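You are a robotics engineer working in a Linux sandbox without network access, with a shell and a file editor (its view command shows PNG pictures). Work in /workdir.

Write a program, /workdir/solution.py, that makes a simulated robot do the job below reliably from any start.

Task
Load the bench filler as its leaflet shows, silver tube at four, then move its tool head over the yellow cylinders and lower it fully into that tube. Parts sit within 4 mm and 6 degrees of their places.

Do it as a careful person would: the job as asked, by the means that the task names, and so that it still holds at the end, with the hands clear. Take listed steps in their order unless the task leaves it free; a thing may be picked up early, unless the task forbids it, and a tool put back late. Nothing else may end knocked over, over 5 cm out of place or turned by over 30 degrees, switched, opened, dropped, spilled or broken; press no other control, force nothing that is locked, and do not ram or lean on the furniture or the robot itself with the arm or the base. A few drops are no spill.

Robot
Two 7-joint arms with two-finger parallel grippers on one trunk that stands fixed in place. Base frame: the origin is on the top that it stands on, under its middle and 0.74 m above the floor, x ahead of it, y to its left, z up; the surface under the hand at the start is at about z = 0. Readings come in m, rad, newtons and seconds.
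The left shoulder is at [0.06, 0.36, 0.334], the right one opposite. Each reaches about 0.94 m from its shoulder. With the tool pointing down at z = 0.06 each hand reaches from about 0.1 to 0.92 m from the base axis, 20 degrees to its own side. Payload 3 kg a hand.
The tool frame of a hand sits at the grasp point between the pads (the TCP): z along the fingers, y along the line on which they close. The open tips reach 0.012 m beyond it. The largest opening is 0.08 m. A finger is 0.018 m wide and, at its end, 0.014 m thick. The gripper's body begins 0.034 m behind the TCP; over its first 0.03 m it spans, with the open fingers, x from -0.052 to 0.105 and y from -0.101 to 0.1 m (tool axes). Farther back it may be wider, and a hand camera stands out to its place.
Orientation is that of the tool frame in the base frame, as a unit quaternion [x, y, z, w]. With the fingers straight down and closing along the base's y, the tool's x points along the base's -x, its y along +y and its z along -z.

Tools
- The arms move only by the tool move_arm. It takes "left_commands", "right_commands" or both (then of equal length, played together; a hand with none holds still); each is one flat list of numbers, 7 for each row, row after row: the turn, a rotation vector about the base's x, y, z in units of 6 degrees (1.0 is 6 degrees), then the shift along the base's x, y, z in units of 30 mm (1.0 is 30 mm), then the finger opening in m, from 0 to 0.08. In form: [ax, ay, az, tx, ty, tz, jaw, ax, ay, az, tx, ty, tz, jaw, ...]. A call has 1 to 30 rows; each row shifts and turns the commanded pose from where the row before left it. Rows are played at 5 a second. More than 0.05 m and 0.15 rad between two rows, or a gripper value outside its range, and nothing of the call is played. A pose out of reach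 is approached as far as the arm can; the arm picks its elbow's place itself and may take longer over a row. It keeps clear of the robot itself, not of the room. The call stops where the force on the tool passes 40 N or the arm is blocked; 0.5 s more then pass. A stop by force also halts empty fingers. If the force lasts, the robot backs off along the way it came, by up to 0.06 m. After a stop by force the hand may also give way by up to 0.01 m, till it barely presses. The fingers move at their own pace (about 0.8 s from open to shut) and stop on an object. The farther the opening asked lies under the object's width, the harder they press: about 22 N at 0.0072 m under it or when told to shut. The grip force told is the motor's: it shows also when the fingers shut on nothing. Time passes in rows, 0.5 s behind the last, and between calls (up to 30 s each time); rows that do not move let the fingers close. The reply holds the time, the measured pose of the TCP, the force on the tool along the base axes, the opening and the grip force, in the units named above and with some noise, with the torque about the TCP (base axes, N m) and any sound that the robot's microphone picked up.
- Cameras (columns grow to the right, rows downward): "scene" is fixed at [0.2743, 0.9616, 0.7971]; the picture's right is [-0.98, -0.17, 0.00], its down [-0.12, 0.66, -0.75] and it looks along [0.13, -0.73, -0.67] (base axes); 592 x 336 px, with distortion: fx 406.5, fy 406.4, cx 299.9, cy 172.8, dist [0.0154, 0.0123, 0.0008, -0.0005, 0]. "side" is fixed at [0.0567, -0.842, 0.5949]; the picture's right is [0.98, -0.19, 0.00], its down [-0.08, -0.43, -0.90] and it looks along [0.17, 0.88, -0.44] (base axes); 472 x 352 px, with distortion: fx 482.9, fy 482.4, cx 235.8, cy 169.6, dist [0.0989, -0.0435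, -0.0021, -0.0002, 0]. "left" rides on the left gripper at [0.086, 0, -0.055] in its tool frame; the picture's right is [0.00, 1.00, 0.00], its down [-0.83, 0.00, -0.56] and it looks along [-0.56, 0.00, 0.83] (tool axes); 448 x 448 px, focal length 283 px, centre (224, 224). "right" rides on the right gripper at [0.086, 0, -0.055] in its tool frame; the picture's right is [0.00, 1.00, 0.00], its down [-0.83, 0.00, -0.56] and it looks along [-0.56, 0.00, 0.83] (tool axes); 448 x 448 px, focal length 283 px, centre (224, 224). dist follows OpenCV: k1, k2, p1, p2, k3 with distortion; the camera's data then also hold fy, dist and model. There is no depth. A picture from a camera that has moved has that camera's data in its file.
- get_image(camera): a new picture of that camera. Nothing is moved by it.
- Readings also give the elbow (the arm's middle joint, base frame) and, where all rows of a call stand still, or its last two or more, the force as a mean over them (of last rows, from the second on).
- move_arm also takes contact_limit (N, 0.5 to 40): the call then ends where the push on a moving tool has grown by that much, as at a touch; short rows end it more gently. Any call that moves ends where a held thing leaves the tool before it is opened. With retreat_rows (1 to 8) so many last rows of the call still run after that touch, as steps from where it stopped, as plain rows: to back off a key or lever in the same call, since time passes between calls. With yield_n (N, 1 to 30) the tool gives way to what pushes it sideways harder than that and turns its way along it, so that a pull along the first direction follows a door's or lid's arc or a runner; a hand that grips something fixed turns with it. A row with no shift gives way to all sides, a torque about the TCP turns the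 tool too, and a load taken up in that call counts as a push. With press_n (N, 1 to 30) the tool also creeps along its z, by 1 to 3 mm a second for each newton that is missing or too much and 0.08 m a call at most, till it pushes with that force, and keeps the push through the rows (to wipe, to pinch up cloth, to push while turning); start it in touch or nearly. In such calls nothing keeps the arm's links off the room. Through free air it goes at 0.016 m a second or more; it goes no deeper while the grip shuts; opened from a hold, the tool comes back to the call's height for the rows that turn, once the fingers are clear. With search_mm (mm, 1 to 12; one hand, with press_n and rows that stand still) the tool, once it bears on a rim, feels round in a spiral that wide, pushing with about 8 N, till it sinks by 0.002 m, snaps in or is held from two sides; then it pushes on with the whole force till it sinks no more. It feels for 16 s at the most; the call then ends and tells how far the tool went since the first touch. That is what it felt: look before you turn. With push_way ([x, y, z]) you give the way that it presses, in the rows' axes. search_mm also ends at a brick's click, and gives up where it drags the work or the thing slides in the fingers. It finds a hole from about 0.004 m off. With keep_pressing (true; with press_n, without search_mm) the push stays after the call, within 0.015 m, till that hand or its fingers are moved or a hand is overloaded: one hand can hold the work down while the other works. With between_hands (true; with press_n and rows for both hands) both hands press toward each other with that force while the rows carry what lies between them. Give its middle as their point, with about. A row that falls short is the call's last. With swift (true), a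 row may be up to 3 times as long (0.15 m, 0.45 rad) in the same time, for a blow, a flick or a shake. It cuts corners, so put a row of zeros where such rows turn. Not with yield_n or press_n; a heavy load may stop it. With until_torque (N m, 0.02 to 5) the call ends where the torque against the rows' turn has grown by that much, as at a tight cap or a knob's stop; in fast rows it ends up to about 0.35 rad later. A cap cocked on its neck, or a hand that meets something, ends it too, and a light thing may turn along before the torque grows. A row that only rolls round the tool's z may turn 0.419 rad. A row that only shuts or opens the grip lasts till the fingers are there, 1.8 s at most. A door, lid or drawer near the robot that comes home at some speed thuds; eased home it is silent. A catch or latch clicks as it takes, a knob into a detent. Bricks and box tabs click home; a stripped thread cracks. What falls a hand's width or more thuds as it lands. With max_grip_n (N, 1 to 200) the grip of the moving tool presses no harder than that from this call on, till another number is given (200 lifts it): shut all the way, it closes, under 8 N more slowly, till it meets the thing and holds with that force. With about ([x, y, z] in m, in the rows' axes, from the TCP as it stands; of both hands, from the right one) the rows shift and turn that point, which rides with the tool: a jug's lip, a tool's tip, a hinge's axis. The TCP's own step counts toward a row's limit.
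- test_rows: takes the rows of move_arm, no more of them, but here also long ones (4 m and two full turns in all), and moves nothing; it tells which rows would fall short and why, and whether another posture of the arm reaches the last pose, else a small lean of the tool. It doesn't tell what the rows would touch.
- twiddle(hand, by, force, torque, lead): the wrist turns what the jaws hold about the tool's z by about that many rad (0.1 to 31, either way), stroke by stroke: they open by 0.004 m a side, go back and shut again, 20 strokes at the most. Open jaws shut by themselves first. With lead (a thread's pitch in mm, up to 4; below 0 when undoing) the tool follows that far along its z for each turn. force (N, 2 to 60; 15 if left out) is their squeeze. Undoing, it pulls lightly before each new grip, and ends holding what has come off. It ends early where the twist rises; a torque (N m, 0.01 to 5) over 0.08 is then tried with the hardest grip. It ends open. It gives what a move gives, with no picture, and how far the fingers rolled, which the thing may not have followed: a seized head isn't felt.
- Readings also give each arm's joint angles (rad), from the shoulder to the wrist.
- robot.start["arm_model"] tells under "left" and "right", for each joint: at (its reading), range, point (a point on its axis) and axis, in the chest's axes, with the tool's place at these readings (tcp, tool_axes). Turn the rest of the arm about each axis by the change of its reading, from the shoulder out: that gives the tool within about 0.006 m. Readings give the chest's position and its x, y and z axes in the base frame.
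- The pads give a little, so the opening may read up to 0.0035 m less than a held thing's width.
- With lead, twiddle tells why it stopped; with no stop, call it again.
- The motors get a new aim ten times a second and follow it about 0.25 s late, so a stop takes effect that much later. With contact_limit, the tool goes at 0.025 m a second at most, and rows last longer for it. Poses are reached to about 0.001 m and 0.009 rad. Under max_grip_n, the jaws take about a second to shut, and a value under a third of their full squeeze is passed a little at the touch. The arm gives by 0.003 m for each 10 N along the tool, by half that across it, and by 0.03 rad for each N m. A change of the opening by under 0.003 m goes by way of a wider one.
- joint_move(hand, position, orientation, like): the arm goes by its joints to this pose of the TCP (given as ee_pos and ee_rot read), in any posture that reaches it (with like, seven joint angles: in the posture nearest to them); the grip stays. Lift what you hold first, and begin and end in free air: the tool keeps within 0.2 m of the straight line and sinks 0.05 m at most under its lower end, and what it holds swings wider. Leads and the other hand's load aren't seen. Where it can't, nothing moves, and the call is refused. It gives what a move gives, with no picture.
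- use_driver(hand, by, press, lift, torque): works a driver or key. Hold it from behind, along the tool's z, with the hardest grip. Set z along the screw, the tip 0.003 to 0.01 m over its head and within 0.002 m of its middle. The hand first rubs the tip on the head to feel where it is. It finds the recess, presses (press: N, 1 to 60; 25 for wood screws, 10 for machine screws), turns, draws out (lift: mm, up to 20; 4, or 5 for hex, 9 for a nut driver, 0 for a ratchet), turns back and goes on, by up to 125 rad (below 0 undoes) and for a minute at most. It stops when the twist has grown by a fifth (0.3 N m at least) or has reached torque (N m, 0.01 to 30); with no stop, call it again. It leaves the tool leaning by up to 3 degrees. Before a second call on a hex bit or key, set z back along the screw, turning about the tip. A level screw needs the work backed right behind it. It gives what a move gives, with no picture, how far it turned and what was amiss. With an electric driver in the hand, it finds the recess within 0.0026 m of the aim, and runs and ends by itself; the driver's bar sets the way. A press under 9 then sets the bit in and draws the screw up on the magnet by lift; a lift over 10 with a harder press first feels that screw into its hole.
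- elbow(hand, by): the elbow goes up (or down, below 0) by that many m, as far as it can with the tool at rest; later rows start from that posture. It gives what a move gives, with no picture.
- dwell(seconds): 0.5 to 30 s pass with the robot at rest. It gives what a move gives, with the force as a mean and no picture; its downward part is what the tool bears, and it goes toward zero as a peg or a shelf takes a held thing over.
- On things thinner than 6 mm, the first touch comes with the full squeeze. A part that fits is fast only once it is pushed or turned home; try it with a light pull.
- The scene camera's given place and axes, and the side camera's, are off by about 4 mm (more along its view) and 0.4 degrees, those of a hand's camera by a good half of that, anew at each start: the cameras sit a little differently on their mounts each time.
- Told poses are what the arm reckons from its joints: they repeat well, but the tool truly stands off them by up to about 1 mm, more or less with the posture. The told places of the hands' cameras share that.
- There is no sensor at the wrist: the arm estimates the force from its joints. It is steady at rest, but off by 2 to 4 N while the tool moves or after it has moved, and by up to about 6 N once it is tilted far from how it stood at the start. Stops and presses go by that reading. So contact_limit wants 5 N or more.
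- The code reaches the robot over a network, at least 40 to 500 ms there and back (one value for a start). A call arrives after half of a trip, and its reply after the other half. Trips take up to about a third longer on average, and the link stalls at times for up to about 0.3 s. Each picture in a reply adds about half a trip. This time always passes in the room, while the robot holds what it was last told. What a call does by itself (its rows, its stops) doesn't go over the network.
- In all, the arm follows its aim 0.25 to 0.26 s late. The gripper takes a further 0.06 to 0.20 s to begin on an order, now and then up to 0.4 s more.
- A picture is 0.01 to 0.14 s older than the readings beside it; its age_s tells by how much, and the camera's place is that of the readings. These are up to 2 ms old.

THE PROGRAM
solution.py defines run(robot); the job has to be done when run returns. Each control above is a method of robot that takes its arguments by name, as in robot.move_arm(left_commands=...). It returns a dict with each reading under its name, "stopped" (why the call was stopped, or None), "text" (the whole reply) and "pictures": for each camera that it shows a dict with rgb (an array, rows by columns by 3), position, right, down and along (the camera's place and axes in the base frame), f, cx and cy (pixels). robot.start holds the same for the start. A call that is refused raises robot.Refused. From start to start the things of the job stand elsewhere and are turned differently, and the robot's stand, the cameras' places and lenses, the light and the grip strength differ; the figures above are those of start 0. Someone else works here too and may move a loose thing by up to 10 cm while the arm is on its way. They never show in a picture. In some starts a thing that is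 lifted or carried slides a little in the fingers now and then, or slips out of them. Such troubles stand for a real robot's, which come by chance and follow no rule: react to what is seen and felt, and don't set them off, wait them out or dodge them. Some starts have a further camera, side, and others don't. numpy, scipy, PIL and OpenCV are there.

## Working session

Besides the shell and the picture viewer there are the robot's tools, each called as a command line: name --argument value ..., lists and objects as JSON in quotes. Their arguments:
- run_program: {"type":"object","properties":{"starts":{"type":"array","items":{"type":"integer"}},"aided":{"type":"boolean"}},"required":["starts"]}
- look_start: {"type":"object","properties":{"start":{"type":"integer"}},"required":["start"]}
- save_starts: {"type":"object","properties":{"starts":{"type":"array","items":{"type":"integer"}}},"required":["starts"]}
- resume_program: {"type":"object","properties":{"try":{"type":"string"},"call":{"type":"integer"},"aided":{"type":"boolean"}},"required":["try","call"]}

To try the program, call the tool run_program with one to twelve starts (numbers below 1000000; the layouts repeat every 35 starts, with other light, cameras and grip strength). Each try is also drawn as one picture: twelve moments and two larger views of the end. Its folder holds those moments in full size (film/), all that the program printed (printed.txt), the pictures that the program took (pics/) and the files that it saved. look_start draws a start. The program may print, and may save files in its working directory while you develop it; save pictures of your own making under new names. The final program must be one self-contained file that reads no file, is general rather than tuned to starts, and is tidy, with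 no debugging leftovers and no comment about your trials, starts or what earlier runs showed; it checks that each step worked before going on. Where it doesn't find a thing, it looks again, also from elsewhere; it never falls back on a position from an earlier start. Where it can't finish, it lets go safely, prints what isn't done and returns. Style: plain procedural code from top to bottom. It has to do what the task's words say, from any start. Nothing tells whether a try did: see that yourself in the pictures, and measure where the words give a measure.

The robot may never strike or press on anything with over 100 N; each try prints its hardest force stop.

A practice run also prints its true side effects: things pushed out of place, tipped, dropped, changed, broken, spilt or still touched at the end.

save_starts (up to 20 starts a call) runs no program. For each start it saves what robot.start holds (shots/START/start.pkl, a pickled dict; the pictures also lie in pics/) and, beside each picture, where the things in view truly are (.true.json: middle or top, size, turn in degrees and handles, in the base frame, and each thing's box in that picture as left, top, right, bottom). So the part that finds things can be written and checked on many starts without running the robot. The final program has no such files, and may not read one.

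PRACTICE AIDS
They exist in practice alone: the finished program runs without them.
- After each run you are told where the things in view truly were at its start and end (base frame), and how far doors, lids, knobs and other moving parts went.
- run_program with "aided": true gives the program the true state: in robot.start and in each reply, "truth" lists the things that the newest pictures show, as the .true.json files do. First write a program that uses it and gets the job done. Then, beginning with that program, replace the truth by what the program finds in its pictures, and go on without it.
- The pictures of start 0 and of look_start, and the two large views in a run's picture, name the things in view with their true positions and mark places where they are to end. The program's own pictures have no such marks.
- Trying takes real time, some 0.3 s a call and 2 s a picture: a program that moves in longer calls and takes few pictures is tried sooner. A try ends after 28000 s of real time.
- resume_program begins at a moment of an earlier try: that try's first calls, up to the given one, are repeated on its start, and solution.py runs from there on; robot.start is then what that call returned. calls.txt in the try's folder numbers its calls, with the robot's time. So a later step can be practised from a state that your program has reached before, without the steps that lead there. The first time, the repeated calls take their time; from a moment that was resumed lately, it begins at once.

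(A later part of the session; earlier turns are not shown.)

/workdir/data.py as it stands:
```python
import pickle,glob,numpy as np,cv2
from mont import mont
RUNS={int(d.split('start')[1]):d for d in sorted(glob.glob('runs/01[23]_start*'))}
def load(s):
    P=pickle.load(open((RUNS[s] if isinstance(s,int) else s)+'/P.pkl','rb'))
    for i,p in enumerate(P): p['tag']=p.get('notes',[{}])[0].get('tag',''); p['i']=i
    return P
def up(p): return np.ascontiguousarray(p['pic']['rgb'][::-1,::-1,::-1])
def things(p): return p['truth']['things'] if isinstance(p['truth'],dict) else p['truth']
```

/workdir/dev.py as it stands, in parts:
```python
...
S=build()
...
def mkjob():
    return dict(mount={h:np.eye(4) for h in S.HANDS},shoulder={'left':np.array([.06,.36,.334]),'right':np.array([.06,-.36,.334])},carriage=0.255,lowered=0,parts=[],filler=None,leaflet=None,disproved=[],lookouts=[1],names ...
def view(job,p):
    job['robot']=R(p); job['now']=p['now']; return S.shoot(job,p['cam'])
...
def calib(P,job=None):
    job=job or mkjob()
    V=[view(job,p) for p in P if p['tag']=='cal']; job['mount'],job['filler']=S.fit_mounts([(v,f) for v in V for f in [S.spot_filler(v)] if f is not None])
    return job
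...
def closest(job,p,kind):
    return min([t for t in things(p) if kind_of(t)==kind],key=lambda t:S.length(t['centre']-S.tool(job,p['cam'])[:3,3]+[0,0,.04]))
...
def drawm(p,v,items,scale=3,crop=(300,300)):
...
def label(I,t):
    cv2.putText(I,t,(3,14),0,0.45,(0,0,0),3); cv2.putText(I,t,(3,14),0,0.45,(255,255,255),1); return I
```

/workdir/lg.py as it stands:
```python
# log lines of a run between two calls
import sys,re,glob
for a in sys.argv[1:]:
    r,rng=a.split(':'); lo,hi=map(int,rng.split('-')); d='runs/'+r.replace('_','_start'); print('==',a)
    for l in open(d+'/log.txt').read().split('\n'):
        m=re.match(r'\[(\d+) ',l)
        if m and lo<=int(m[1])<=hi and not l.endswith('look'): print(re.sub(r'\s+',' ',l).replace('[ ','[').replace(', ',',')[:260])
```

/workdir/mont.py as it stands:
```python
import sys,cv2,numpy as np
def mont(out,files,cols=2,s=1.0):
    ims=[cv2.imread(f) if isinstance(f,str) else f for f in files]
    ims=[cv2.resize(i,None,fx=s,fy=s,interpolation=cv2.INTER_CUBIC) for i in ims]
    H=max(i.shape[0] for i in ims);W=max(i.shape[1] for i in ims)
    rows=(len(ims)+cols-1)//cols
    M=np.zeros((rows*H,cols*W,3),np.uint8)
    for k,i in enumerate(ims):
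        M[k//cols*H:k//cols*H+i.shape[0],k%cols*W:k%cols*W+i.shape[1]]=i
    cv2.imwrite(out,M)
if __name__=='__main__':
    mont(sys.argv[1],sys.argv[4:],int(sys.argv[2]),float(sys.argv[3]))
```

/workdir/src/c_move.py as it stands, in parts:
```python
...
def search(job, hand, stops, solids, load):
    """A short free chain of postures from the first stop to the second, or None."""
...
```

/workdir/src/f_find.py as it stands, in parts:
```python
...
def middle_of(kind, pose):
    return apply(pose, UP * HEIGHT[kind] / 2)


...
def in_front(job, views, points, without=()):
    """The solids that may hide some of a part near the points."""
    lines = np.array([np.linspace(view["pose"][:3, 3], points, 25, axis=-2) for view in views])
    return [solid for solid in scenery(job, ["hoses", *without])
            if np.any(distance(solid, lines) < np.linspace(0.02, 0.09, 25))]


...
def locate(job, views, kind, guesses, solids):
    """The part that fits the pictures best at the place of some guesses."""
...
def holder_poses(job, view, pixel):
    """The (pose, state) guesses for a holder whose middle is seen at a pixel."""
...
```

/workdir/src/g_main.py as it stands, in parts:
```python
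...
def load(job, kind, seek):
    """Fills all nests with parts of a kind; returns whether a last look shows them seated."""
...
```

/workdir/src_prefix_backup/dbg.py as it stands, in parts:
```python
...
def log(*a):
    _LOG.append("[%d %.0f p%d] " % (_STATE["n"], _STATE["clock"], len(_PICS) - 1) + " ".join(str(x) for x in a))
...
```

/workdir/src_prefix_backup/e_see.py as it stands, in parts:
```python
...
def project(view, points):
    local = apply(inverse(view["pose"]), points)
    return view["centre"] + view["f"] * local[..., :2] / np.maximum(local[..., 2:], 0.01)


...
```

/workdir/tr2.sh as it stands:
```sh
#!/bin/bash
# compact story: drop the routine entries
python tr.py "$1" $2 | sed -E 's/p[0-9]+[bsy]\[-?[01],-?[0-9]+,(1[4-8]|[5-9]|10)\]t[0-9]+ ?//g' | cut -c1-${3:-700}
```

run_program --starts '[1,3,6,10,12,14,20,25]' --aided true

```text
start 1: the program ran to its end; ended at 1828 s after 1016 calls; force stops 1, the hardest at 40 N; side effects: none; picture: runs/032_start1/film.png
truly, at the start (base frame, m): small yellow cylinder middle [0.178, -0.073, 0.035], turned 80.0 degrees; short black tube middle [0.239, 0.57, 0.063], turned -90.0 degrees; small yellow cylinder middle [0.229, -0.179, 0.035], turned 109.0 degrees; short black tube middle [0.471, 0.57, 0.063], turned -90.0 degrees; small yellow cylinder middle [0.241, 0.051, 0.035], turned -131.0 degrees; short black tube middle [0.355, 0.57, 0.063], turned -90.0 degrees; small yellow cylinder middle [0.388, -0.211, 0.035], turned -164.0 degrees; short silver tube middle [0.297, 0.57, 0.063], turned -90.0 degrees; small yellow cylinder middle [0.348, -0.08, 0.035], turned 39.0 degrees; short black tube middle [0.413, 0.57, 0.063], turned -90.0 degrees; filler tool head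 middle [0.361, 0.45, 0.249], slid to 0.0 (shut 0.0, open 0.04); filler carriage middle [0.415, 0.45, 0.182], slid to 0.0 (shut 0.0, open 0.407); yellow hose plug middle [0.375, -0.37, 0.008], turned -90.0 degrees; yellow hose plug middle [0.375, -0.29, 0.008], turned -90.0 degrees; blue hose plug middle [0.375, -0.43, 0.008], turned -90.0 degrees; hose chart middle [0.624, -0.54, 0.133], turned -90.0 degrees
truly, at the end (base frame, m): small yellow cylinder middle [0.359, 0.119, 0.051], turned 90.0 degrees; short black tube middle [0.239, 0.57, 0.063], turned -90.0 degrees; small yellow cylinder middle [0.36, 0.271, 0.051], turned -90.0 degrees; short black tube middle [0.471, 0.57, 0.063], turned -90.0 degrees; small yellow cylinder middle [0.044, 0.197, 0.026], turned 10.0 degrees; short black tube middle [0.355, 0.57, 0.063], turned -90.0 degrees; small yellow cylinder middle [0.36, 0.195, 0.051], turned 0.0 degrees; short silver tube middle [0.297, 0.57, 0.063], turned -90.0 degrees; small yellow cylinder middle [0.36, 0.348, 0.051], turned 180.0 degrees; short black tube middle [0.413, 0.57, 0.063], turned -90.0 degrees; filler tool head middle [0.361, 0.234, 0.249], slid to 0.0 (shut 0.0, open 0.04); filler carriage middle [0.415, 0.234, 0.182], slid to 0.2159 (shut 0.0, open 0.407)
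truly, parts that move: filler tool head slides from 0 (shut) to 40 (open) mm: 0 at the start, 0 to 0 on the way, 0 at the end; filler carriage slides from 0 (shut) to 407 (open) mm: 0 at the start, 0 to 217 on the way, 215.9 at the end
nt_move(
                 ~~~~~~~~~~~~~~~~~~~~~~~^
        hand=hand, position=aim[:3, 3].tolist(), like=q.tolist(),
        ^^^^^^^^^^^^^^^^^^^^^^^^^^^^^^^^^^^^^^^^^^^^^^^^^^^^^^^^^
        orientation=Rotation.from_matrix(aim[:3, :3]).as_quat().tolist())
        ^^^^^^^^^^^^^^^^^^^^^^^^^^^^^^^^^^^^^^^^^^^^^^^^^^^^^^^^^^^^^^^^^
  File "solution.py", line 2308, in f
    if _STATE["n"] > 1000 or time.process_time() - _STATE["t"] > 900: raise RuntimeError("dev budget")
                                                                      ^^^^^^^^^^^^^^^^^^^^^^^^^^^^^^^^
RuntimeError: dev budget

start 3: the program ran to its end; ended at 557 s after 323 calls; force stops 0; side effects: none; picture: runs/032_start3/film.png
truly, at the start (base frame, m): small yellow cylinder middle [0.082, 0.204, 0.035], turned -112.0 degrees; short black tube middle [0.239, 0.67, 0.063], turned -90.0 degrees; small yellow cylinder middle [0.166, 0.02, 0.035], turned -126.0 degrees; short black tube middle [0.471, 0.67, 0.063], turned -90.0 degrees; small yellow cylinder middle [0.298, -0.018, 0.035], turned -108.0 degrees; short black tube middle [0.355, 0.67, 0.063], turned -90.0 degrees; small yellow cylinder middle [0.384, -0.098, 0.035], turned 4.0 degrees; short silver tube middle [0.297, 0.67, 0.063], turned -90.0 degrees; small yellow cylinder middle [0.429, 0.0, 0.035], turned -84.0 degrees; short black tube middle [0.413, 0.67, 0.063], turned -90.0 degrees; filler tool head middle [0.361, 0.55, 0.249], slid to 0.0 (shut 0.0, open 0.04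); filler carriage middle [0.415, 0.55, 0.182], slid to 0.0 (shut 0.0, open 0.407); filler leaflet middle [0.606, 0.164, 0.133], turned -88.0 degrees; hose chart middle [0.624, -0.44, 0.133], turned -90.0 degrees; yellow hose plug middle [0.375, -0.19, 0.008], turned -90.0 degrees; yellow hose plug middle [0.375, -0.27, 0.008], turned -90.0 degrees
truly, at the end (base frame, m): small yellow cylinder middle [0.359, 0.294, 0.051], turned 180.0 degrees; short black tube middle [0.239, 0.67, 0.063], turned -90.0 degrees; small yellow cylinder middle [0.359, 0.218, 0.051], turned -90.0 degrees; short black tube middle [0.471, 0.67, 0.063], turned -90.0 degrees; small yellow cylinder middle [0.359, 0.371, 0.051], turned -90.0 degrees; short black tube middle [0.355, 0.67, 0.063], turned -90.0 degrees; small yellow cylinder middle [0.359, 0.143, 0.051], turned 90.0 degrees; short silver tube middle [0.297, 0.67, 0.063], turned -90.0 degrees; small yellow cylinder middle [0.36, 0.447, 0.051], turned -90.0 degrees; short black tube middle [0.413, 0.67, 0.063], turned -90.0 degrees; filler tool head middle [0.361, 0.55, 0.249], slid to 0.0 (shut 0.0, open 0.04); filler carriage middle [0.415, 0.55, 0.182], slid to 0.0 (shut 0.0, open 0.407)
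truly, parts that move: filler tool head slides from 0 (shut) to 40 (open) mm: 0 at the start, 0 to 0 on the way, 0 at the end; filler carriage slides from 0 (shut) to 407 (open) mm: 0 at the start, 0 to 0 on the way, 0 at the end
Done: the filler is loaded and its head is down in the silver tube.

start 6: the program ran to its end; ended at 1584 s after 1003 calls; force stops 0; side effects: none; picture: runs/032_start6/film.png
truly, at the start (base frame, m): small yellow cylinder middle [0.235, -0.109, 0.035], turned 3.0 degrees; short black tube middle [0.239, 0.47, 0.063], turned -90.0 degrees; small yellow cylinder middle [0.219, -0.222, 0.035], turned 163.0 degrees; short black tube middle [0.471, 0.47, 0.063], turned -90.0 degrees; small yellow cylinder middle [0.343, -0.175, 0.035], turned -91.0 degrees; short black tube middle [0.355, 0.47, 0.063], turned -90.0 degrees; small yellow cylinder middle [0.324, -0.282, 0.035], turned -113.0 degrees; short silver tube middle [0.297, 0.47, 0.063], turned -90.0 degrees; small yellow cylinder middle [0.428, -0.194, 0.035], turned -97.0 degrees; short black tube middle [0.413, 0.47, 0.063], turned -90.0 degrees; filler leaflet middle [0.59, -0.053, 0.133], turned -91.0 degrees; yellow hose plug middle [0.375, -0.47, 0.008], turned -90.0 degrees; yellow hose plug middle [0.375, -0.39, 0.008], turned -90.0 degrees; blue hose plug middle [0.375, -0.53, 0.008], turned -90.0 degrees; yellow air hose middle [0.27, -0.43, 0.003]; blue hose plug middle [0.375, -0.61, 0.008], turned -90.0 degrees
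truly, at the end (base frame, m): small yellow cylinder middle [0.405, 0.404, 0.029], turned -126.0 degrees; short black tube middle [0.239, 0.47, 0.063], turned -90.0 degrees; small yellow cylinder middle [0.36, 0.019, 0.051], turned -90.0 degrees; short black tube middle [0.471, 0.47, 0.063], turned -90.0 degrees; small yellow cylinder middle [0.361, 0.246, 0.051], turned -90.0 degrees; short black tube middle [0.355, 0.47, 0.063], turned -90.0 degrees; small yellow cylinder middle [0.341, -0.205, 0.035], turned -180.0 degrees; short silver tube middle [0.297, 0.47, 0.063], turned -90.0 degrees; small yellow cylinder middle [0.361, -0.056, 0.051], turned 0.0 degrees; short black tube middle [0.413, 0.47, 0.063], turned -90.0 degrees; yellow air hose middle [0.27, -0.43, 0.003]; filler leaflet middle [0.59, -0.053, 0.133], turned -91.0 degrees; filler carriage middle [0.415, 0.134, 0.182], slid to 0.2159 (shut 0.0, open 0.407); filler tool head middle [0.361, 0.134, 0.249], slid to 0.0 (shut 0.0, open 0.04)
truly, parts that move: filler tool head slides from 0 (shut) to 40 (open) mm: 0 at the start, 0 to 0 on the way, 0 at the end; filler carriage slides from 0 (shut) to 407 (open) mm: 0 at the start, 0 to 215.9 on the way, 215.9 at the end
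^^^
  File "solution.py", line 463, in straight
    stopped = play(job, hand, [(swing / count, shift / count)] * count, **options)
  File "solution.py", line 449, in play
    job["now"] = job["robot"].move_arm(**{hand + "_commands": flat}, **options)
                 ~~~~~~~~~~~~~~~~~~~~~^^^^^^^^^^^^^^^^^^^^^^^^^^^^^^^^^^^^^^^^^
  File "solution.py", line 2308, in f
    if _STATE["n"] > 1000 or time.process_time() - _STATE["t"] > 900: raise RuntimeError("dev budget")
                                                                      ^^^^^^^^^^^^^^^^^^^^^^^^^^^^^^^^
RuntimeError: dev budget

start 10: the program ran to its end; ended at 807 s after 440 calls; force stops 0; side effects: none; picture: runs/032_start10/film.png
truly, at the start (base frame, m): small yellow cylinder middle [0.24, 0.03, 0.035], turned -163.0 degrees; short black tube middle [0.239, 0.62, 0.063], turned -90.0 degrees; small yellow cylinder middle [0.247, -0.191, 0.035], turned -116.0 degrees; short black tube middle [0.471, 0.62, 0.063], turned -90.0 degrees; small yellow cylinder middle [0.352, -0.015, 0.035], turned -105.0 degrees; short black tube middle [0.355, 0.62, 0.063], turned -90.0 degrees; small yellow cylinder middle [0.343, -0.109, 0.035], turned -22.0 degrees; short silver tube middle [0.297, 0.62, 0.063], turned -90.0 degrees; small yellow cylinder middle [0.443, -0.042, 0.035], turned 8.0 degrees; short black tube middle [0.413, 0.62, 0.063], turned -90.0 degrees; filler leaflet middle [0.611, 0.101, 0.133], turned -90.0 degrees; yellow hose plug middle [0.375, -0.24, 0.008], turned -90.0 degrees; yellow hose plug middle [0.375, -0.32, 0.008], turned -90.0 degrees; filler tool head middle [0.361, 0.5, 0.249], slid to 0.0 (shut 0.0, open 0.04); filler carriage middle [0.415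, 0.5, 0.182], slid to 0.0 (shut 0.0, open 0.407); blue hose plug middle [0.375, -0.38, 0.008], turned -90.0 degrees
truly, at the end (base frame, m): small yellow cylinder middle [0.359, 0.397, 0.051], turned 90.0 degrees; short black tube middle [0.239, 0.62, 0.063], turned -90.0 degrees; small yellow cylinder middle [0.359, 0.169, 0.051], turned -90.0 degrees; short black tube middle [0.471, 0.62, 0.063], turned -90.0 degrees; small yellow cylinder middle [0.359, 0.094, 0.051], turned 180.0 degrees; short black tube middle [0.355, 0.62, 0.063], turned -90.0 degrees; small yellow cylinder middle [0.36, 0.321, 0.051], turned 90.0 degrees; short silver tube middle [0.297, 0.62, 0.063], turned -90.0 degrees; small yellow cylinder middle [0.36, 0.245, 0.051], turned 0.0 degrees; short black tube middle [0.413, 0.62, 0.063], turned -90.0 degrees; filler tool head middle [0.361, 0.5, 0.249], slid to 0.0 (shut 0.0, open 0.04); filler carriage middle [0.415, 0.5, 0.182], slid to 0.0 (shut 0.0, open 0.407)
truly, parts that move: filler tool head slides from 0 (shut) to 40 (open) mm: 0 at the start, 0 to 0 on the way, 0 at the end; filler carriage slides from 0 (shut) to 407 (open) mm: 0 at the start, 0 to 0 on the way, 0 at the end
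Done: the filler is loaded and its head is down in the silver tube.

start 12: the program ran to its end; ended at 497 s after 338 calls; force stops 1, the hardest at 46 N; side effects: none; picture: runs/032_start12/film.png
truly, at the start (base frame, m): small yellow cylinder middle [0.115, -0.155, 0.035], turned -155.0 degrees; short black tube middle [0.239, 0.52, 0.063], turned -90.0 degrees; small yellow cylinder middle [0.221, -0.27, 0.035], turned 0.0 degrees; short black tube middle [0.471, 0.52, 0.063], turned -90.0 degrees; small yellow cylinder middle [0.208, -0.113, 0.035], turned 112.0 degrees; short black tube middle [0.355, 0.52, 0.063], turned -90.0 degrees; small yellow cylinder middle [0.397, -0.21, 0.035], turned 28.0 degrees; short silver tube middle [0.297, 0.52, 0.063], turned -90.0 degrees; small yellow cylinder middle [0.42, -0.115, 0.035], turned -80.0 degrees; short black tube middle [0.413, 0.52, 0.063], turned -90.0 degrees; filler tool head middle [0.361, 0.4, 0.249], slid to 0.0 (shut 0.0, open 0.04); filler carriage middle [0.415, 0.4, 0.182], slid to 0.0 (shut 0.0, open 0.407); hose chart middle [0.624, -0.59, 0.133], turned -90.0 degrees; blue hose plug middle [0.375, -0.48, 0.008], turned -90.0 degrees; yellow hose plug middle [0.375, -0.42, 0.008], turned -90.0 degrees; blue hose plug middle [0.375, -0.56, 0.008], turned -90.0 degrees
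truly, at the end (base frame, m): small yellow cylinder middle [0.36, 0.22, 0.051], turned 0.0 degrees; short black tube middle [0.239, 0.52, 0.063], turned -90.0 degrees; small yellow cylinder middle [0.36, 0.144, 0.051], turned 90.0 degrees; short black tube middle [0.471, 0.52, 0.063], turned -90.0 degrees; small yellow cylinder middle [0.36, 0.297, 0.051], turned -90.0 degrees; short black tube middle [0.355, 0.52, 0.063], turned -90.0 degrees; small yellow cylinder middle [0.36, 0.069, 0.051], turned 0.0 degrees; short silver tube middle [0.297, 0.52, 0.063], turned -90.0 degrees; small yellow cylinder middle [0.361, -0.007, 0.051], turned -90.0 degrees; short black tube middle [0.413, 0.52, 0.063], turned -90.0 degrees; filler tool head middle [0.361, 0.4, 0.249], slid to 0.0 (shut 0.0, open 0.04); filler carriage middle [0.415, 0.4, 0.182], slid to 0.0 (shut 0.0, open 0.407)
truly, parts that move: filler tool head slides from 0 (shut) to 40 (open) mm: 0 at the start, 0 to 0 on the way, 0 at the end; filler carriage slides from 0 (shut) to 407 (open) mm: 0 at the start, 0 to 0 on the way, 0 at the end
Done: the filler is loaded and its head is down in the silver tube.

start 14: the program ran to its end; ended at 665 s after 352 calls; force stops 0; side effects: none; picture: runs/032_start14/film.png
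truly, at the start (base frame, m): small yellow cylinder middle [0.091, 0.137, 0.035], turned 31.0 degrees; short black tube middle [0.239, 0.67, 0.063], turned -90.0 degrees; small yellow cylinder middle [0.22, 0.01, 0.035], turned -14.0 degrees; short black tube middle [0.471, 0.67, 0.063], turned -90.0 degrees; small yellow cylinder middle [0.363, 0.009, 0.035], turned -51.0 degrees; short black tube middle [0.355, 0.67, 0.063], turned -90.0 degrees; small yellow cylinder middle [0.39, -0.124, 0.035], turned -177.0 degrees; short silver tube middle [0.297, 0.67, 0.063], turned -90.0 degrees; small yellow cylinder middle [0.465, 0.001, 0.035], turned 30.0 degrees; short black tube middle [0.413, 0.67, 0.063], turned -90.0 degrees; filler tool head middle [0.361, 0.55, 0.249], slid to 0.0 (shut 0.0, open 0.04); filler carriage middle [0.415, 0.55, 0.182], slid to 0.0 (shut 0.0, open 0.407); filler leaflet middle [0.617, 0.136, 0.133], turned -90.0 degrees; yellow hose plug middle [0.375, -0.19, 0.008], turned -90.0 degrees; yellow hose plug middle [0.375, -0.27, 0.008], turned -90.0 degrees
truly, at the end (base frame, m): small yellow cylinder middle [0.36, 0.37, 0.051], turned -90.0 degrees; short black tube middle [0.239, 0.67, 0.063], turned -90.0 degrees; small yellow cylinder middle [0.36, 0.143, 0.051], turned -180.0 degrees; short black tube middle [0.471, 0.67, 0.063], turned -90.0 degrees; small yellow cylinder middle [0.36, 0.218, 0.051], turned 0.0 degrees; short black tube middle [0.355, 0.67, 0.063], turned -90.0 degrees; small yellow cylinder middle [0.36, 0.294, 0.051], turned -90.0 degrees; short silver tube middle [0.297, 0.67, 0.063], turned -90.0 degrees; small yellow cylinder middle [0.359, 0.447, 0.051], turned -90.0 degrees; short black tube middle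 [0.413, 0.67, 0.063], turned -90.0 degrees; filler tool head middle [0.361, 0.55, 0.249], slid to 0.0 (shut 0.0, open 0.04); filler carriage middle [0.415, 0.55, 0.182], slid to 0.0 (shut 0.0, open 0.407)
truly, parts that move: filler tool head slides from 0 (shut) to 40 (open) mm: 0 at the start, 0 to 0 on the way, 0 at the end; filler carriage slides from 0 (shut) to 407 (open) mm: 0 at the start, 0 to 0 on the way, 0 at the end
Done: the filler is loaded and its head is down in the silver tube.

start 20: the program ran to its end; ended at 419 s after 277 calls; force stops 0; side effects: none; picture: runs/032_start20/film.png
truly, at the start (base frame, m): small yellow cylinder middle [0.182, -0.059, 0.035], turned 69.0 degrees; short black tube middle [0.239, 0.57, 0.063], turned -90.0 degrees; small yellow cylinder middle [0.229, -0.151, 0.035], turned -143.0 degrees; short black tube middle [0.471, 0.57, 0.063], turned -90.0 degrees; small yellow cylinder middle [0.227, 0.042, 0.035], turned -77.0 degrees; short black tube middle [0.355, 0.57, 0.063], turned -90.0 degrees; small yellow cylinder middle [0.342, -0.17, 0.035], turned -116.0 degrees; short silver tube middle [0.297, 0.57, 0.063], turned -90.0 degrees; small yellow cylinder middle [0.426, -0.072, 0.035], turned -97.0 degrees; short black tube middle [0.413, 0.57, 0.063], turned -90.0 degrees; filler carriage middle [0.415, 0.45, 0.182], slid to 0.0 (shut 0.0, open 0.407); filler tool head middle [0.361, 0.45, 0.249], slid to 0.0 (shut 0.0, open 0.04); hose chart middle [0.624, -0.54, 0.133], turned -90.0 degrees; yellow hose plug middle [0.375, -0.29, 0.008], turned -90.0 degrees; filler leaflet middle [0.612, -0.004, 0.133], turned -90.0 degrees; yellow hose plug middle [0.375, -0.37, 0.008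], turned -90.0 degrees
truly, at the end (base frame, m): small yellow cylinder middle [0.36, 0.195, 0.051], turned 90.0 degrees; short black tube middle [0.239, 0.57, 0.063], turned -90.0 degrees; small yellow cylinder middle [0.361, 0.043, 0.051], turned 0.0 degrees; short black tube middle [0.471, 0.57, 0.063], turned -90.0 degrees; small yellow cylinder middle [0.36, 0.347, 0.051], turned 0.0 degrees; short black tube middle [0.355, 0.57, 0.063], turned -90.0 degrees; small yellow cylinder middle [0.36, 0.119, 0.051], turned 0.0 degrees; short silver tube middle [0.297, 0.57, 0.063], turned -90.0 degrees; small yellow cylinder middle [0.359, 0.27, 0.051], turned -90.0 degrees; short black tube middle [0.413, 0.57, 0.063], turned -90.0 degrees; filler tool head middle [0.361, 0.45, 0.249], slid to 0.0 (shut 0.0, open 0.04); filler carriage middle [0.415, 0.45, 0.182], slid to 0.0 (shut 0.0, open 0.407)
truly, parts that move: filler carriage slides from 0 (shut) to 407 (open) mm: 0 at the start, 0 to 0 on the way, 0 at the end; filler tool head slides from 0 (shut) to 40 (open) mm: 0 at the start, 0 to 0 on the way, 0 at the end
Done: the filler is loaded and its head is down in the silver tube.

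start 25: the program ran to its end; ended at 1860 s after 1005 calls; force stops 0; side effects: none; picture: runs/032_start25/film.png
truly, at the start (base frame, m): small yellow cylinder middle [0.192, 0.115, 0.035], turned 162.0 degrees; short black tube middle [0.239, 0.67, 0.063], turned -90.0 degrees; small yellow cylinder middle [0.217, -0.051, 0.035], turned -59.0 degrees; short black tube middle [0.471, 0.67, 0.063], turned -90.0 degrees; small yellow cylinder middle [0.327, 0.045, 0.035], turned -20.0 degrees; short black tube middle [0.355, 0.67, 0.063], turned -90.0 degrees; small yellow cylinder middle [0.312, -0.086, 0.035], turned -136.0 degrees; short silver tube middle [0.297, 0.67, 0.063], turned -90.0 degrees; small yellow cylinder middle [0.444, 0.014, 0.035], turned -98.0 degrees; short black tube middle [0.413, 0.67, 0.063], turned -90.0 degrees; filler tool head middle [0.361, 0.55, 0.249], slid to 0.0 (shut 0.0, open 0.04); filler carriage middle [0.415, 0.55, 0.182], slid to 0.0 (shut 0.0, open 0.407); filler leaflet middle [0.605, 0.092, 0.133], turned -90.0 degrees; hose chart middle [0.624, -0.44, 0.133], turned -90.0 degrees; yellow hose plug middle [0.375, -0.19, 0.008], turned -90.0 degrees; yellow hose plug middle [0.375, -0.27, 0.008], turned -90.0 degrees
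truly, at the end (base frame, m): small yellow cylinder middle [0.36, 0.446, 0.051], turned 90.0 degrees; short black tube middle [0.239, 0.67, 0.063], turned -90.0 degrees; small yellow cylinder middle [0.36, 0.371, 0.051], turned 0.0 degrees; short black tube middle [0.471, 0.67, 0.063], turned -90.0 degrees; small yellow cylinder middle [0.251, 0.435, 0.026], turned -20.0 degrees; short black tube middle [0.355, 0.67, 0.063], turned -90.0 degrees; small yellow cylinder middle [0.359, 0.295, 0.051], turned 0.0 degrees; short silver tube middle [0.297, 0.67, 0.063], turned -90.0 degrees; small yellow cylinder middle [0.359, 0.219, 0.051], turned 0.0 degrees; short black tube middle [0.413, 0.67, 0.063], turned -90.0 degrees; filler tool head middle [0.361, 0.55, 0.249], slid to 0.0 (shut 0.0, open 0.04); filler carriage middle [0.415, 0.55, 0.182], slid to 0.0 (shut 0.0, open 0.407)
truly, parts that move: filler tool head slides from 0 (shut) to 40 (open) mm: 0 at the start, 0 to 0 on the way, 0 at the end; filler carriage slides from 0 (shut) to 407 (open) mm: 0 at the start, 0 to 0 on the way, 0 at the end
42, facing(job, yaws), leans)
          ~~~~^^^^^^^^^^^^^^^^^^^^^^^^^^^^^^^^^^^^^^^^^^^^^^^^^^^^^^^^^^^^^^^^^^^^^^^^^^^^^^
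  File "solution.py", line 1726, in look
    return shoot(job, hand)
  File "solution.py", line 961, in shoot
    job["now"] = job["robot"].dwell(seconds=0.5)
                 ~~~~~~~~~~~~~~~~~~^^^^^^^^^^^^^
  File "solution.py", line 2308, in f
    if _STATE["n"] > 1000 or time.process_time() - _STATE["t"] > 900: raise RuntimeError("dev budget")
                                                                      ^^^^^^^^^^^^^^^^^^^^^^^^^^^^^^^^
RuntimeError: dev budget
```

```bash
cd /workdir; ./tr2.sh '032*' holder 1900 | sed -E 's/p[0-9]+y\[-?[0-9]+,-?[0-9]+,[0-9]+\]t[5-9] //g'
```

```text
== runs/032_start1 y0=0.45 Cr2[-12,-14,6]>[0,15] 
 DROP[-5,2,11] p12y[-14,9,3]t95 Cr1[-1,-27,6]>[0,15] Cr1[-18,-27,6]>[0,8] 
 DROP[-3,3,12] p20y[-8,11,4]t19 (4 looks)Cr2[-13,-37,6]>[0,8] Cr1[3,-41,6]>[0,0] 
 DROP[0,-12,12] Cr1[-2,-9,8]>[0,0] Cr3[-9,11,6]>[0,-15] 
 DROP[-6,0,16] p39y[-12,-2,3]t95 Cr2[-13,0,3]>[-13,-20] Cr1[-13,-20,6]>[0,-8] Pr1[-10,11][-5,-3] REFUSED@ p52y[-19,9,3]t95 (5 looks)Pl-2[-19,4][2,3] p58y[-18,12,3]t95 (5 looks)Pl-2[-17,6][2,4] p64y[-18,15,3]t95 (5 looks)Pl0[-17,9][0,2] p70y[-18,16,3]t95 (5 looks)Pr-1[-18,10][2,4] p76y[-18,19,3]t95 (6 looks)slid@405 Pl2[-19,27][5,-5] FORCE@414 Pl3[-19,27][5,-5] (5 looks)Pl-0[-17,24][3,-5] (5 looks)Pl-4[-15,19][-2,-12] Pl4[-15,9][-2,-7] p96y[-21,5,3]t95 Pr-3[-16,8][-10,-7] no route@510 Pr-1[-17,7][-10,-7] Pl-11[-38,0][12,0] p100y[-32,0,3]t95 (46 looks)Pl-11[-38,0][12,0] (37 looks)Trace@1001 (0 looks) nt_move(
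== runs/032_start10 y0=0.50 Cl3[-1,-26,6]>[0,15] 
 DROP[-1,-26,11] (3 looks)Cl3[-12,-22,6]>[0,15] REFUSED@ Cr2[-1,-26,6]>[0,8] 
 DROP[1,-3,12] Pr-10[5,1][-12,0] Pl-9[4,1][-8,0] Pl-7[4,1][-8,0] Pr-8[3,3][-8,-1] Pl-13[3,2][-12,-2] Cr4[-2,3,5]>[0,-15] NOT FREE@199 Pl-11[2,4][-12,-3] Cl3[-2,3,5]>[-13,-8] REFUSED@ p38y[-13,-8,8]t92 p39y[-13,-8,4]t92 Cl3[-2,-35,6]>[0,8] p40y[-13,-8,3]t95 REFUSED@ Cr2[8,-29,6]>[0,0] 
 DROP[0,-5,13] Cr2[1,-8,8]>[0,0] Cr2[-11,-44,6]>[0,-8] 
 DROP[-5,-27,12] Cr1[-10,-20,6]>[0,-8] Cr3[-11,-8,3]>[-10,-8] 
 DROP[-12,-8,7] Cr3[-11,-10,3]>[-10,-8] p63y[-13,-11,3]t95 Cr5[-15,-8,3]>[0,-15] (1 looks) Done: th
== runs/032_start12 y0=0.40 Cr2[6,-26,6]>[0,15] 
 DROP[2,9,13] p12y[-14,9,2]t96 Cr1[-15,-26,6]>[0,15] Cr1[4,-36,6]>[0,8] 
 DROP[0,2,13] p20y[-12,0,3]t95 Cr3[-25,-30,6]>[0,8] Cl2[-14,-42,6]>[0,-8] 
 DROP[-5,-32,13] Cl1[-5,-29,6]>[0,0] Cr2[-13,2,3]>[-13,-20] REFUSED@ 
 DROP[-9,-23,15] FORCE@199 LOST@199 p37y[-13,-44,2]t96 (3 looks)Cr4[-12,8,3]>[0,-15] REFUSED@ Pl-10[-18,-41][8,0] Cr4[-8,-44,3]>[0,-43] p46y[-8,-45,2]t96 
 DROP[1,-42,10] p48y[-4,-41,3]t95 Cr3[-5,-43,3]>[-2,-40] Cl2[-2,-40,6]>[0,-8] (1 looks) Done: th
== runs/032_start14 y0=0.55 Cl3[0,-29,6]>[0,15] REFUSED@ 
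 DROP[-2,0,12] p9y[-14,1,2]t96 (3 looks)Cl3[10,-29,6]>[0,15] REFUSED@ Cr3[-27,-16,6]>[0,8] 
 DROP[-10,-13,17] (3 looks)Cr2[-16,-10,6]>[0,8] Cr1[-14,-28,6]>[0,0] 
 DROP[-1,-2,12] p31y[-10,-3,3]t97 p31y[-15,2,2]t96 (3 looks)Cr1[3,-42,6]>[0,0] Cl2[-12,-4,3]>[-13,-8] 
 DROP[-12,-6,12] p41y[-12,-8,3]t95 Cl4[-14,-9,3]>[0,-15] REFUSED@ Pr-10[-15,7][0,-12] Cr4[-16,-9,3]>[-11,-17] p49y[-16,-9,2]t96 
 DROP[-14,-10,7] p51y[-14,-11,2]t96 Cl3[-16,-10,3]>[-13,-20] REFUSED@ Cr2[-13,-20,6]>[0,-8] (1 looks) Done: th
== runs/032_start20 y0=0.45 Cr1[-13,-15,6]>[0,15] 
 DROP[-10,-7,12] Cr2[-14,-9,6]>[0,15] Cr1[7,-27,6]>[0,8] 
 DROP[4,-25,12] (3 looks)Cr1[1,-25,6]>[0,8] Cr1[-18,-25,6]>[0,0] 
 DROP[-7,-8,12] Cr1[-11,-8,6]>[0,0] Cr1[-2,-36,6]>[0,-8] 
 DROP[0,-15,12] Cr1[-11,-15,6]>[0,-8] Cl1[-13,-35,6]>[0,-15] 
 DROP[-4,-23,12] p47y[-6,-28,3]t95 Cl3[-8,-29,3]>[0,-15] (1 looks) Done: th
== runs/032_start25 y0=0.55 Cl3[-3,-25,6]>[0,15] REFUSED@ 
 DROP[-1,11,11] p9y[-11,14,3]t95 Cl3[-17,-18,6]>[0,15] REFUSED@ Cr3[8,-28,6]>[0,8] Cr2[1,-25,6]>[0,8] 
 DROP[1,-17,11] p18y[1,-28,3]t95 (3 looks)Cr2[-14,-35,6]>[0,8] Cr1[-5,-38,6]>[0,0] 
 DROP[-4,-32,12] (3 looks)Cr1[-2,-35,6]>[0,0] Cr2[2,-29,3]>[0,-15] 
 DROP[-1,-19,12] Cr1[-2,-18,8]>[0,-8] Cl3[-13,15,3]>[-13,-20] (40 looks)Cl3[-13,15,3]>[-13,-20] (6 looks)Trace@1001 (0 looks) 42, faci
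== runs/032_start3 y0=0.55 Cl4[7,-29,6]>[0,15] 
 DROP[1,-31,15] (3 looks)Cl3[4,-31,6]>[0,15] Cl3[3,-26,6]>[0,15] REFUSED@ Cl2[-6,-31,6]>[0,8] 
 DROP[-1,-4,12] Cr2[-2,-5,8]>[0,8] Cr3[-28,-9,6]>[0,0] 
 DROP[-16,-12,12] (3 looks)Cr2[-18,-13,6]>[0,0] Cr1[-19,-27,6]>[0,-8] 
 DROP[-14,-20,12] (3 looks)Cr1[-19,-25,6]>[0,-8] Cr1[2,-39,6]>[0,-15] 
 DROP[1,-17,12] p51y[2,-29,2]t96 (3 looks)Cl4[2,-31,3]>[0,-15] REFUSED@ (1 looks) Done: th
== runs/032_start6 y0=0.35 Cr1[-12,-20,6]>[0,15] 
 DROP[0,15,12] p12y[0,25,3]t95 Pr-1[-4,21][3,3] p15y[2,28,3]t95 slid@79 Pl-2[-1,24][2,3] Cl2[-2,-27,6]>[0,15] p19y[5,31,3]t100 Cl2[-6,-28,6]>[0,15] no route@113 REFUSED@ Cl1[7,-29,6]>[0,-8] 
 DROP[2,-26,14] p26y[2,-35,3]t95 (3 looks)Cl2[-14,-32,6]>[0,-8] Cl1[-3,-38,6]>[0,-15] 
 DROP[-2,-20,12] p36y[-3,-32,3]t95 Cl4[3,-37,3]>[0,-15] (39 looks)Cl4[3,-37,3]>[0,-15] (4 looks)Cr2[-4,-33,3]>[-2,-30] 
 DROP[-5,-33,8] p88y[-4,-31,3]t95 Cr2[-6,-32,3]>[-2,-30] Cr1[-2,-30,6]>[-2,-30] Trace@1001 (0 looks) ^^^
  Fi
```

```bash
cd /workdir; f(){ python lg.py $1 | grep -v " jm \| look \|REFUSED\|refused" | cut -c1-${2:-170}; }; grep -n "CARRY\|PUSH" runs/032_start25/log.txt | tail -3 | cut -c1-220; f 032_25:225-330 | head -60
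```

```text
577:[678 1242 p167] CARRY holder 12 left cost 2.83 [0.2303 0.4441 0.0269] [-0.01 -0.27 -0.96] to [0.2294 0.0952 0.0001] [-0.44  0.26 -0.46  2.78 -2.46 -0.45  1.2 ]
699:[824 1515 p208] CARRY holder 13 left cost 2.80 [0.2303 0.4442 0.0269] [-0.01 -0.27 -0.96] to [0.2294 0.0952 0.0001] [-0.44  0.26 -0.46  2.78 -2.45 -0.45  1.2 ]
821:[969 1790 p249] CARRY holder 14 left cost 2.83 [0.2303 0.4442 0.0269] [-0.01 -0.27 -0.96] to [0.2294 0.0952 0.0001] [-0.44  0.26 -0.46  2.78 -2.46 -0.45  1.2 ]
== 032_25:225-330
[226 426 p41] forget holder 9 [0.3368 0.119 0.057 ]
[227 428 p41] put plan cost 0.43 [1.32 0.52 -0.23 2.03 -0.27 0.33 -2.29]
[230 431 p42] held share 0.94 change [-0.1 0.3 0.2] [-0.2 0.7 -0.2] true [0.359,0.219,0.101] err [1.4 0.7 0.6] tilt 0.7/0 yaw -0.3
[230 431 p42] target share 0.98 [1.1 0.6 0. ] [0.3607 0.2196 0.0161]
[234 436 p43] held share 0.95 change [0.2 0. 0. ] [-0. -0.1 0. ] true [0.359,0.218,0.065] err [1.9 1.4 0. ] tilt 0.2/1 yaw 0.1
[234 436 p43] target share 0.99 [1.4 0.4 -0. ] [0.361 0.2195 0.0161]
[235 439 p43] before [-0.1 -0.2 13.9] [0.15 -0.19 0.17]
[236 441 p43] TEXT move_arm stopped in row 5 (right hand): the force on the tool changed by as much as was asked; the commanded pose now lies on the row's line,as far alo
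[236 441 p43] down [0.1 0.2 0.3] [0.8 0.5 1.5]
[240 446 p44] locate holder 1 seated 0.88 true [0.359,0.219,0.051] err [1.5 0.2 0.1] tilt 0.0/0 yaw 0.0
[240 446 p44] CARRY holder 5 left cost 2.91 [0.2298 0.4448 0.0269] [-0.01 -0.27 -0.96] to [0.2294 0.0952 0.0001] [-0.45 0.26 -0.46 2.78 -2.45 -0.45 1.2 ]
[248 469 p45] locate holder 1 lying 0.48 true [0.251,0.435,0.026] err [1. -0.5 -1. ] tilt 95.2/95 yaw 0.0
[248 469 p45] forget holder 5 [0.2512 0.4369 0.025 ]
[248 469 p45] locate holder 1 lying 0.48 true [0.251,0.435,0.026] err [0.9 -0.5 -1. ] tilt 95.2/95 yaw 0.0
[255 488 p46] locate holder 1 lying 0.79 true [0.251,0.435,0.026] err [0.6 0.4 -1. ] tilt 95.2/95 yaw 0.0
[259 495 p47] locate holder 1 free 0.34 true [0.251,0.435,0.026] err [0.1 -1.8 6.3] tilt 83.8/95 yaw 0.0
[265 505 p49] locate holder 1 lying 0.76 true [0.251,0.435,0.026] err [0.7 1. -1. ] tilt 95.2/95 yaw 0.0
[272 518 p51] locate holder 1 lying 0.81 true [0.251,0.435,0.026] err [0.1 0.9 -1. ] tilt 95.2/95 yaw 0.0
[278 528 p53] locate holder 1 lying 0.79 true [0.251,0.435,0.026] err [0.4 1.5 -1. ] tilt 95.2/95 yaw 0.0
[288 546 p56] locate holder 1 lying 0.74 true [0.251,0.435,0.026] err [0.4 -0.1 -1. ] tilt 95.2/95 yaw 0.0
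[295 557 p58] locate holder 1 lying 0.64 true [0.251,0.435,0.026] err [0.3 0.8 -1. ] tilt 95.2/95 yaw 0.0
[301 569 p60] locate holder 1 lying 0.79 true [0.251,0.435,0.026] err [-0.3 1. -1. ] tilt 95.2/95 yaw 0.0
[304 574 p61] locate holder 1 lying 0.67 true [0.251,0.435,0.026] err [-1.4 1.9 -1. ] tilt 95.2/95 yaw 0.0
[307 578 p62] locate holder 1 lying 0.76 true [0.251,0.435,0.026] err [0.1 1.5 -1. ] tilt 95.2/95 yaw 0.0
[325 611 p67] locate holder 1 lying 0.73 true [0.251,0.435,0.026] err [0.7 1. -1. ] tilt 95.2/95 yaw 0.0
```

```bash
cd /workdir; f(){ python lg.py $1 | grep -v " jm \| look \|REFUSED\|refused" | cut -c1-${2:-170}; }; grep -B1 "forget" runs/032_start*/log.txt | grep "locate" | sed 's/  */ /g' | awk '$7<0.55' | cut -c1-150 | head -40
```

```text
(no output)
```

```bash
cd /workdir; cat > t69.py <<'E'
import re,glob,sys
for f in sorted(glob.glob(f'runs/{sys.argv[1]}/log.txt')):
    L=open(f).read().split('\n'); last=None
    for a,b in zip(L,L[1:]):
        m=re.match(r'\[(\d+) \d+ (p\d+)\] +locate (\w+) (\d) (\w+) (\S+)',a)
        if m and 'forget' in b and b.startswith(f'[{m[1]} '): print(f[5:16],re.sub(' +',' ',a)[:140])
        elif 'forget' in b and not re.search('adjust|TEXT|PUSH| jm ',a) and not m: print(f[5:16],'NONE',b[:80])
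E
python t69.py '03*'
```

```text
030_start50 [48 75 p10] locate holder 1 standing 0.79 true [0.341, -0.15, 0.035] err [-0.6 -0.8 -0. ] tilt 0.0/0 yaw 0.0
032_start1/ [534 1094 p101] locate holder 1 lying 0.45 true [0.044, 0.197, 0.026] err [ 0.1 -0.3 -1. ] tilt 95.2/95 yaw 0.0
032_start1/ [700 1364 p148] locate holder 1 lying 0.45 true [0.044, 0.197, 0.026] err [-0.1 -0.1 -1. ] tilt 95.2/95 yaw 0.0
032_start1/ [868 1623 p195] locate holder 1 lying 0.44 true [0.044, 0.197, 0.026] err [ 0. -0.4 -1. ] tilt 95.2/95 yaw 0.0
032_start25 [248 469 p45] locate holder 1 lying 0.48 true [0.251, 0.435, 0.026] err [ 1. -0.5 -1. ] tilt 95.2/95 yaw 0.0
032_start25 [394 740 p86] locate holder 1 lying 0.45 true [0.251, 0.435, 0.026] err [ 0.6 -0.6 -1. ] tilt 95.2/95 yaw 0.0
032_start25 [540 1002 p127] locate holder 1 lying 0.47 true [0.251, 0.435, 0.026] err [ 0.8 -0.5 -1. ] tilt 95.2/95 yaw 0.0
032_start25 [686 1269 p168] locate holder 1 lying 0.47 true [0.251, 0.435, 0.026] err [ 1.2 -0.7 -1. ] tilt 95.2/95 yaw 0.0
032_start25 [832 1542 p209] locate holder 1 lying 0.47 true [0.251, 0.435, 0.026] err [ 0.9 -0.5 -1. ] tilt 95.2/95 yaw 0.0
032_start25 [977 1815 p250] locate holder 1 lying 0.46 true [0.251, 0.435, 0.026] err [ 0.7 -0.5 -1. ] tilt 95.2/95 yaw 0.0
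032_start3/ [73 136 p15] locate holder 1 standing 0.92 true [0.384, -0.098, 0.035] err [-0.5 0.4 -0. ] tilt 0.0/0 yaw 0.4
032_start6/ [105 174 p20] locate holder 1 standing 0.68 true [0.428, -0.194, 0.035] err [ 0.4 0.9 -0. ] tilt 0.0/0 yaw 0.3
032_start6/ [214 369 p39] locate holder 1 lying 0.47 true [0.385, -0.253, 0.026] err [-0.7 1.4 -1. ] tilt 95.2/95 yaw 0.0
032_start6/ NONE [214 369 p39]   forget holder 10 [ 0.3289 -0.2216  0.025 ]
032_start6/ [366 624 p79] locate holder 1 lying 0.46 true [0.328, -0.221, 0.026] err [-0.5 0.7 -1. ] tilt 95.2/95 yaw 0.0
```

```bash
cd /workdir; cat > t70.py <<'E'
from dev import *
from mont import mont
out=[]
for a in sys.argv[1:]:
    r,ids=a.split(':'); P=load('runs/'+r.replace('_','_start')); job=calib(P); job['lookouts']=[]
    for i in map(int,ids.split(',')):
        p=P[i]; v=view(job,p); t=closest(job,p,'holder'); c=np.array(t['centre']); sol=S.in_front(job,[v],c)
        part=S.locate(job,[v],'holder',S.holder_poses(job,v,S.project(v,c)),sol)
        print(a,i,part['state'],round(part['score'],2),S.middle_of('holder',part['pose'])-c)
        out.append(label(drawm(p,v,[('holder',part['pose'],sol)],2,(400,400)),f'{r}:{i} {part["score"]:.2f}'))
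cv2.imwrite('v/a.png',np.hstack(out))
E
python t70.py 032_1:101 032_25:45 032_6:39,79
```

```text
032_1:101 101 lying 0.45 [ 0.0001 -0.0003 -0.001 ]
032_25:45 45 lying 0.47 [ 0.001  -0.0005 -0.001 ]
032_6:39,79 39 lying 0.47 [-0.0007  0.0014 -0.001 ]
032_6:39,79 79 lying 0.51 [-0.0007  0.0014 -0.001 ]
```

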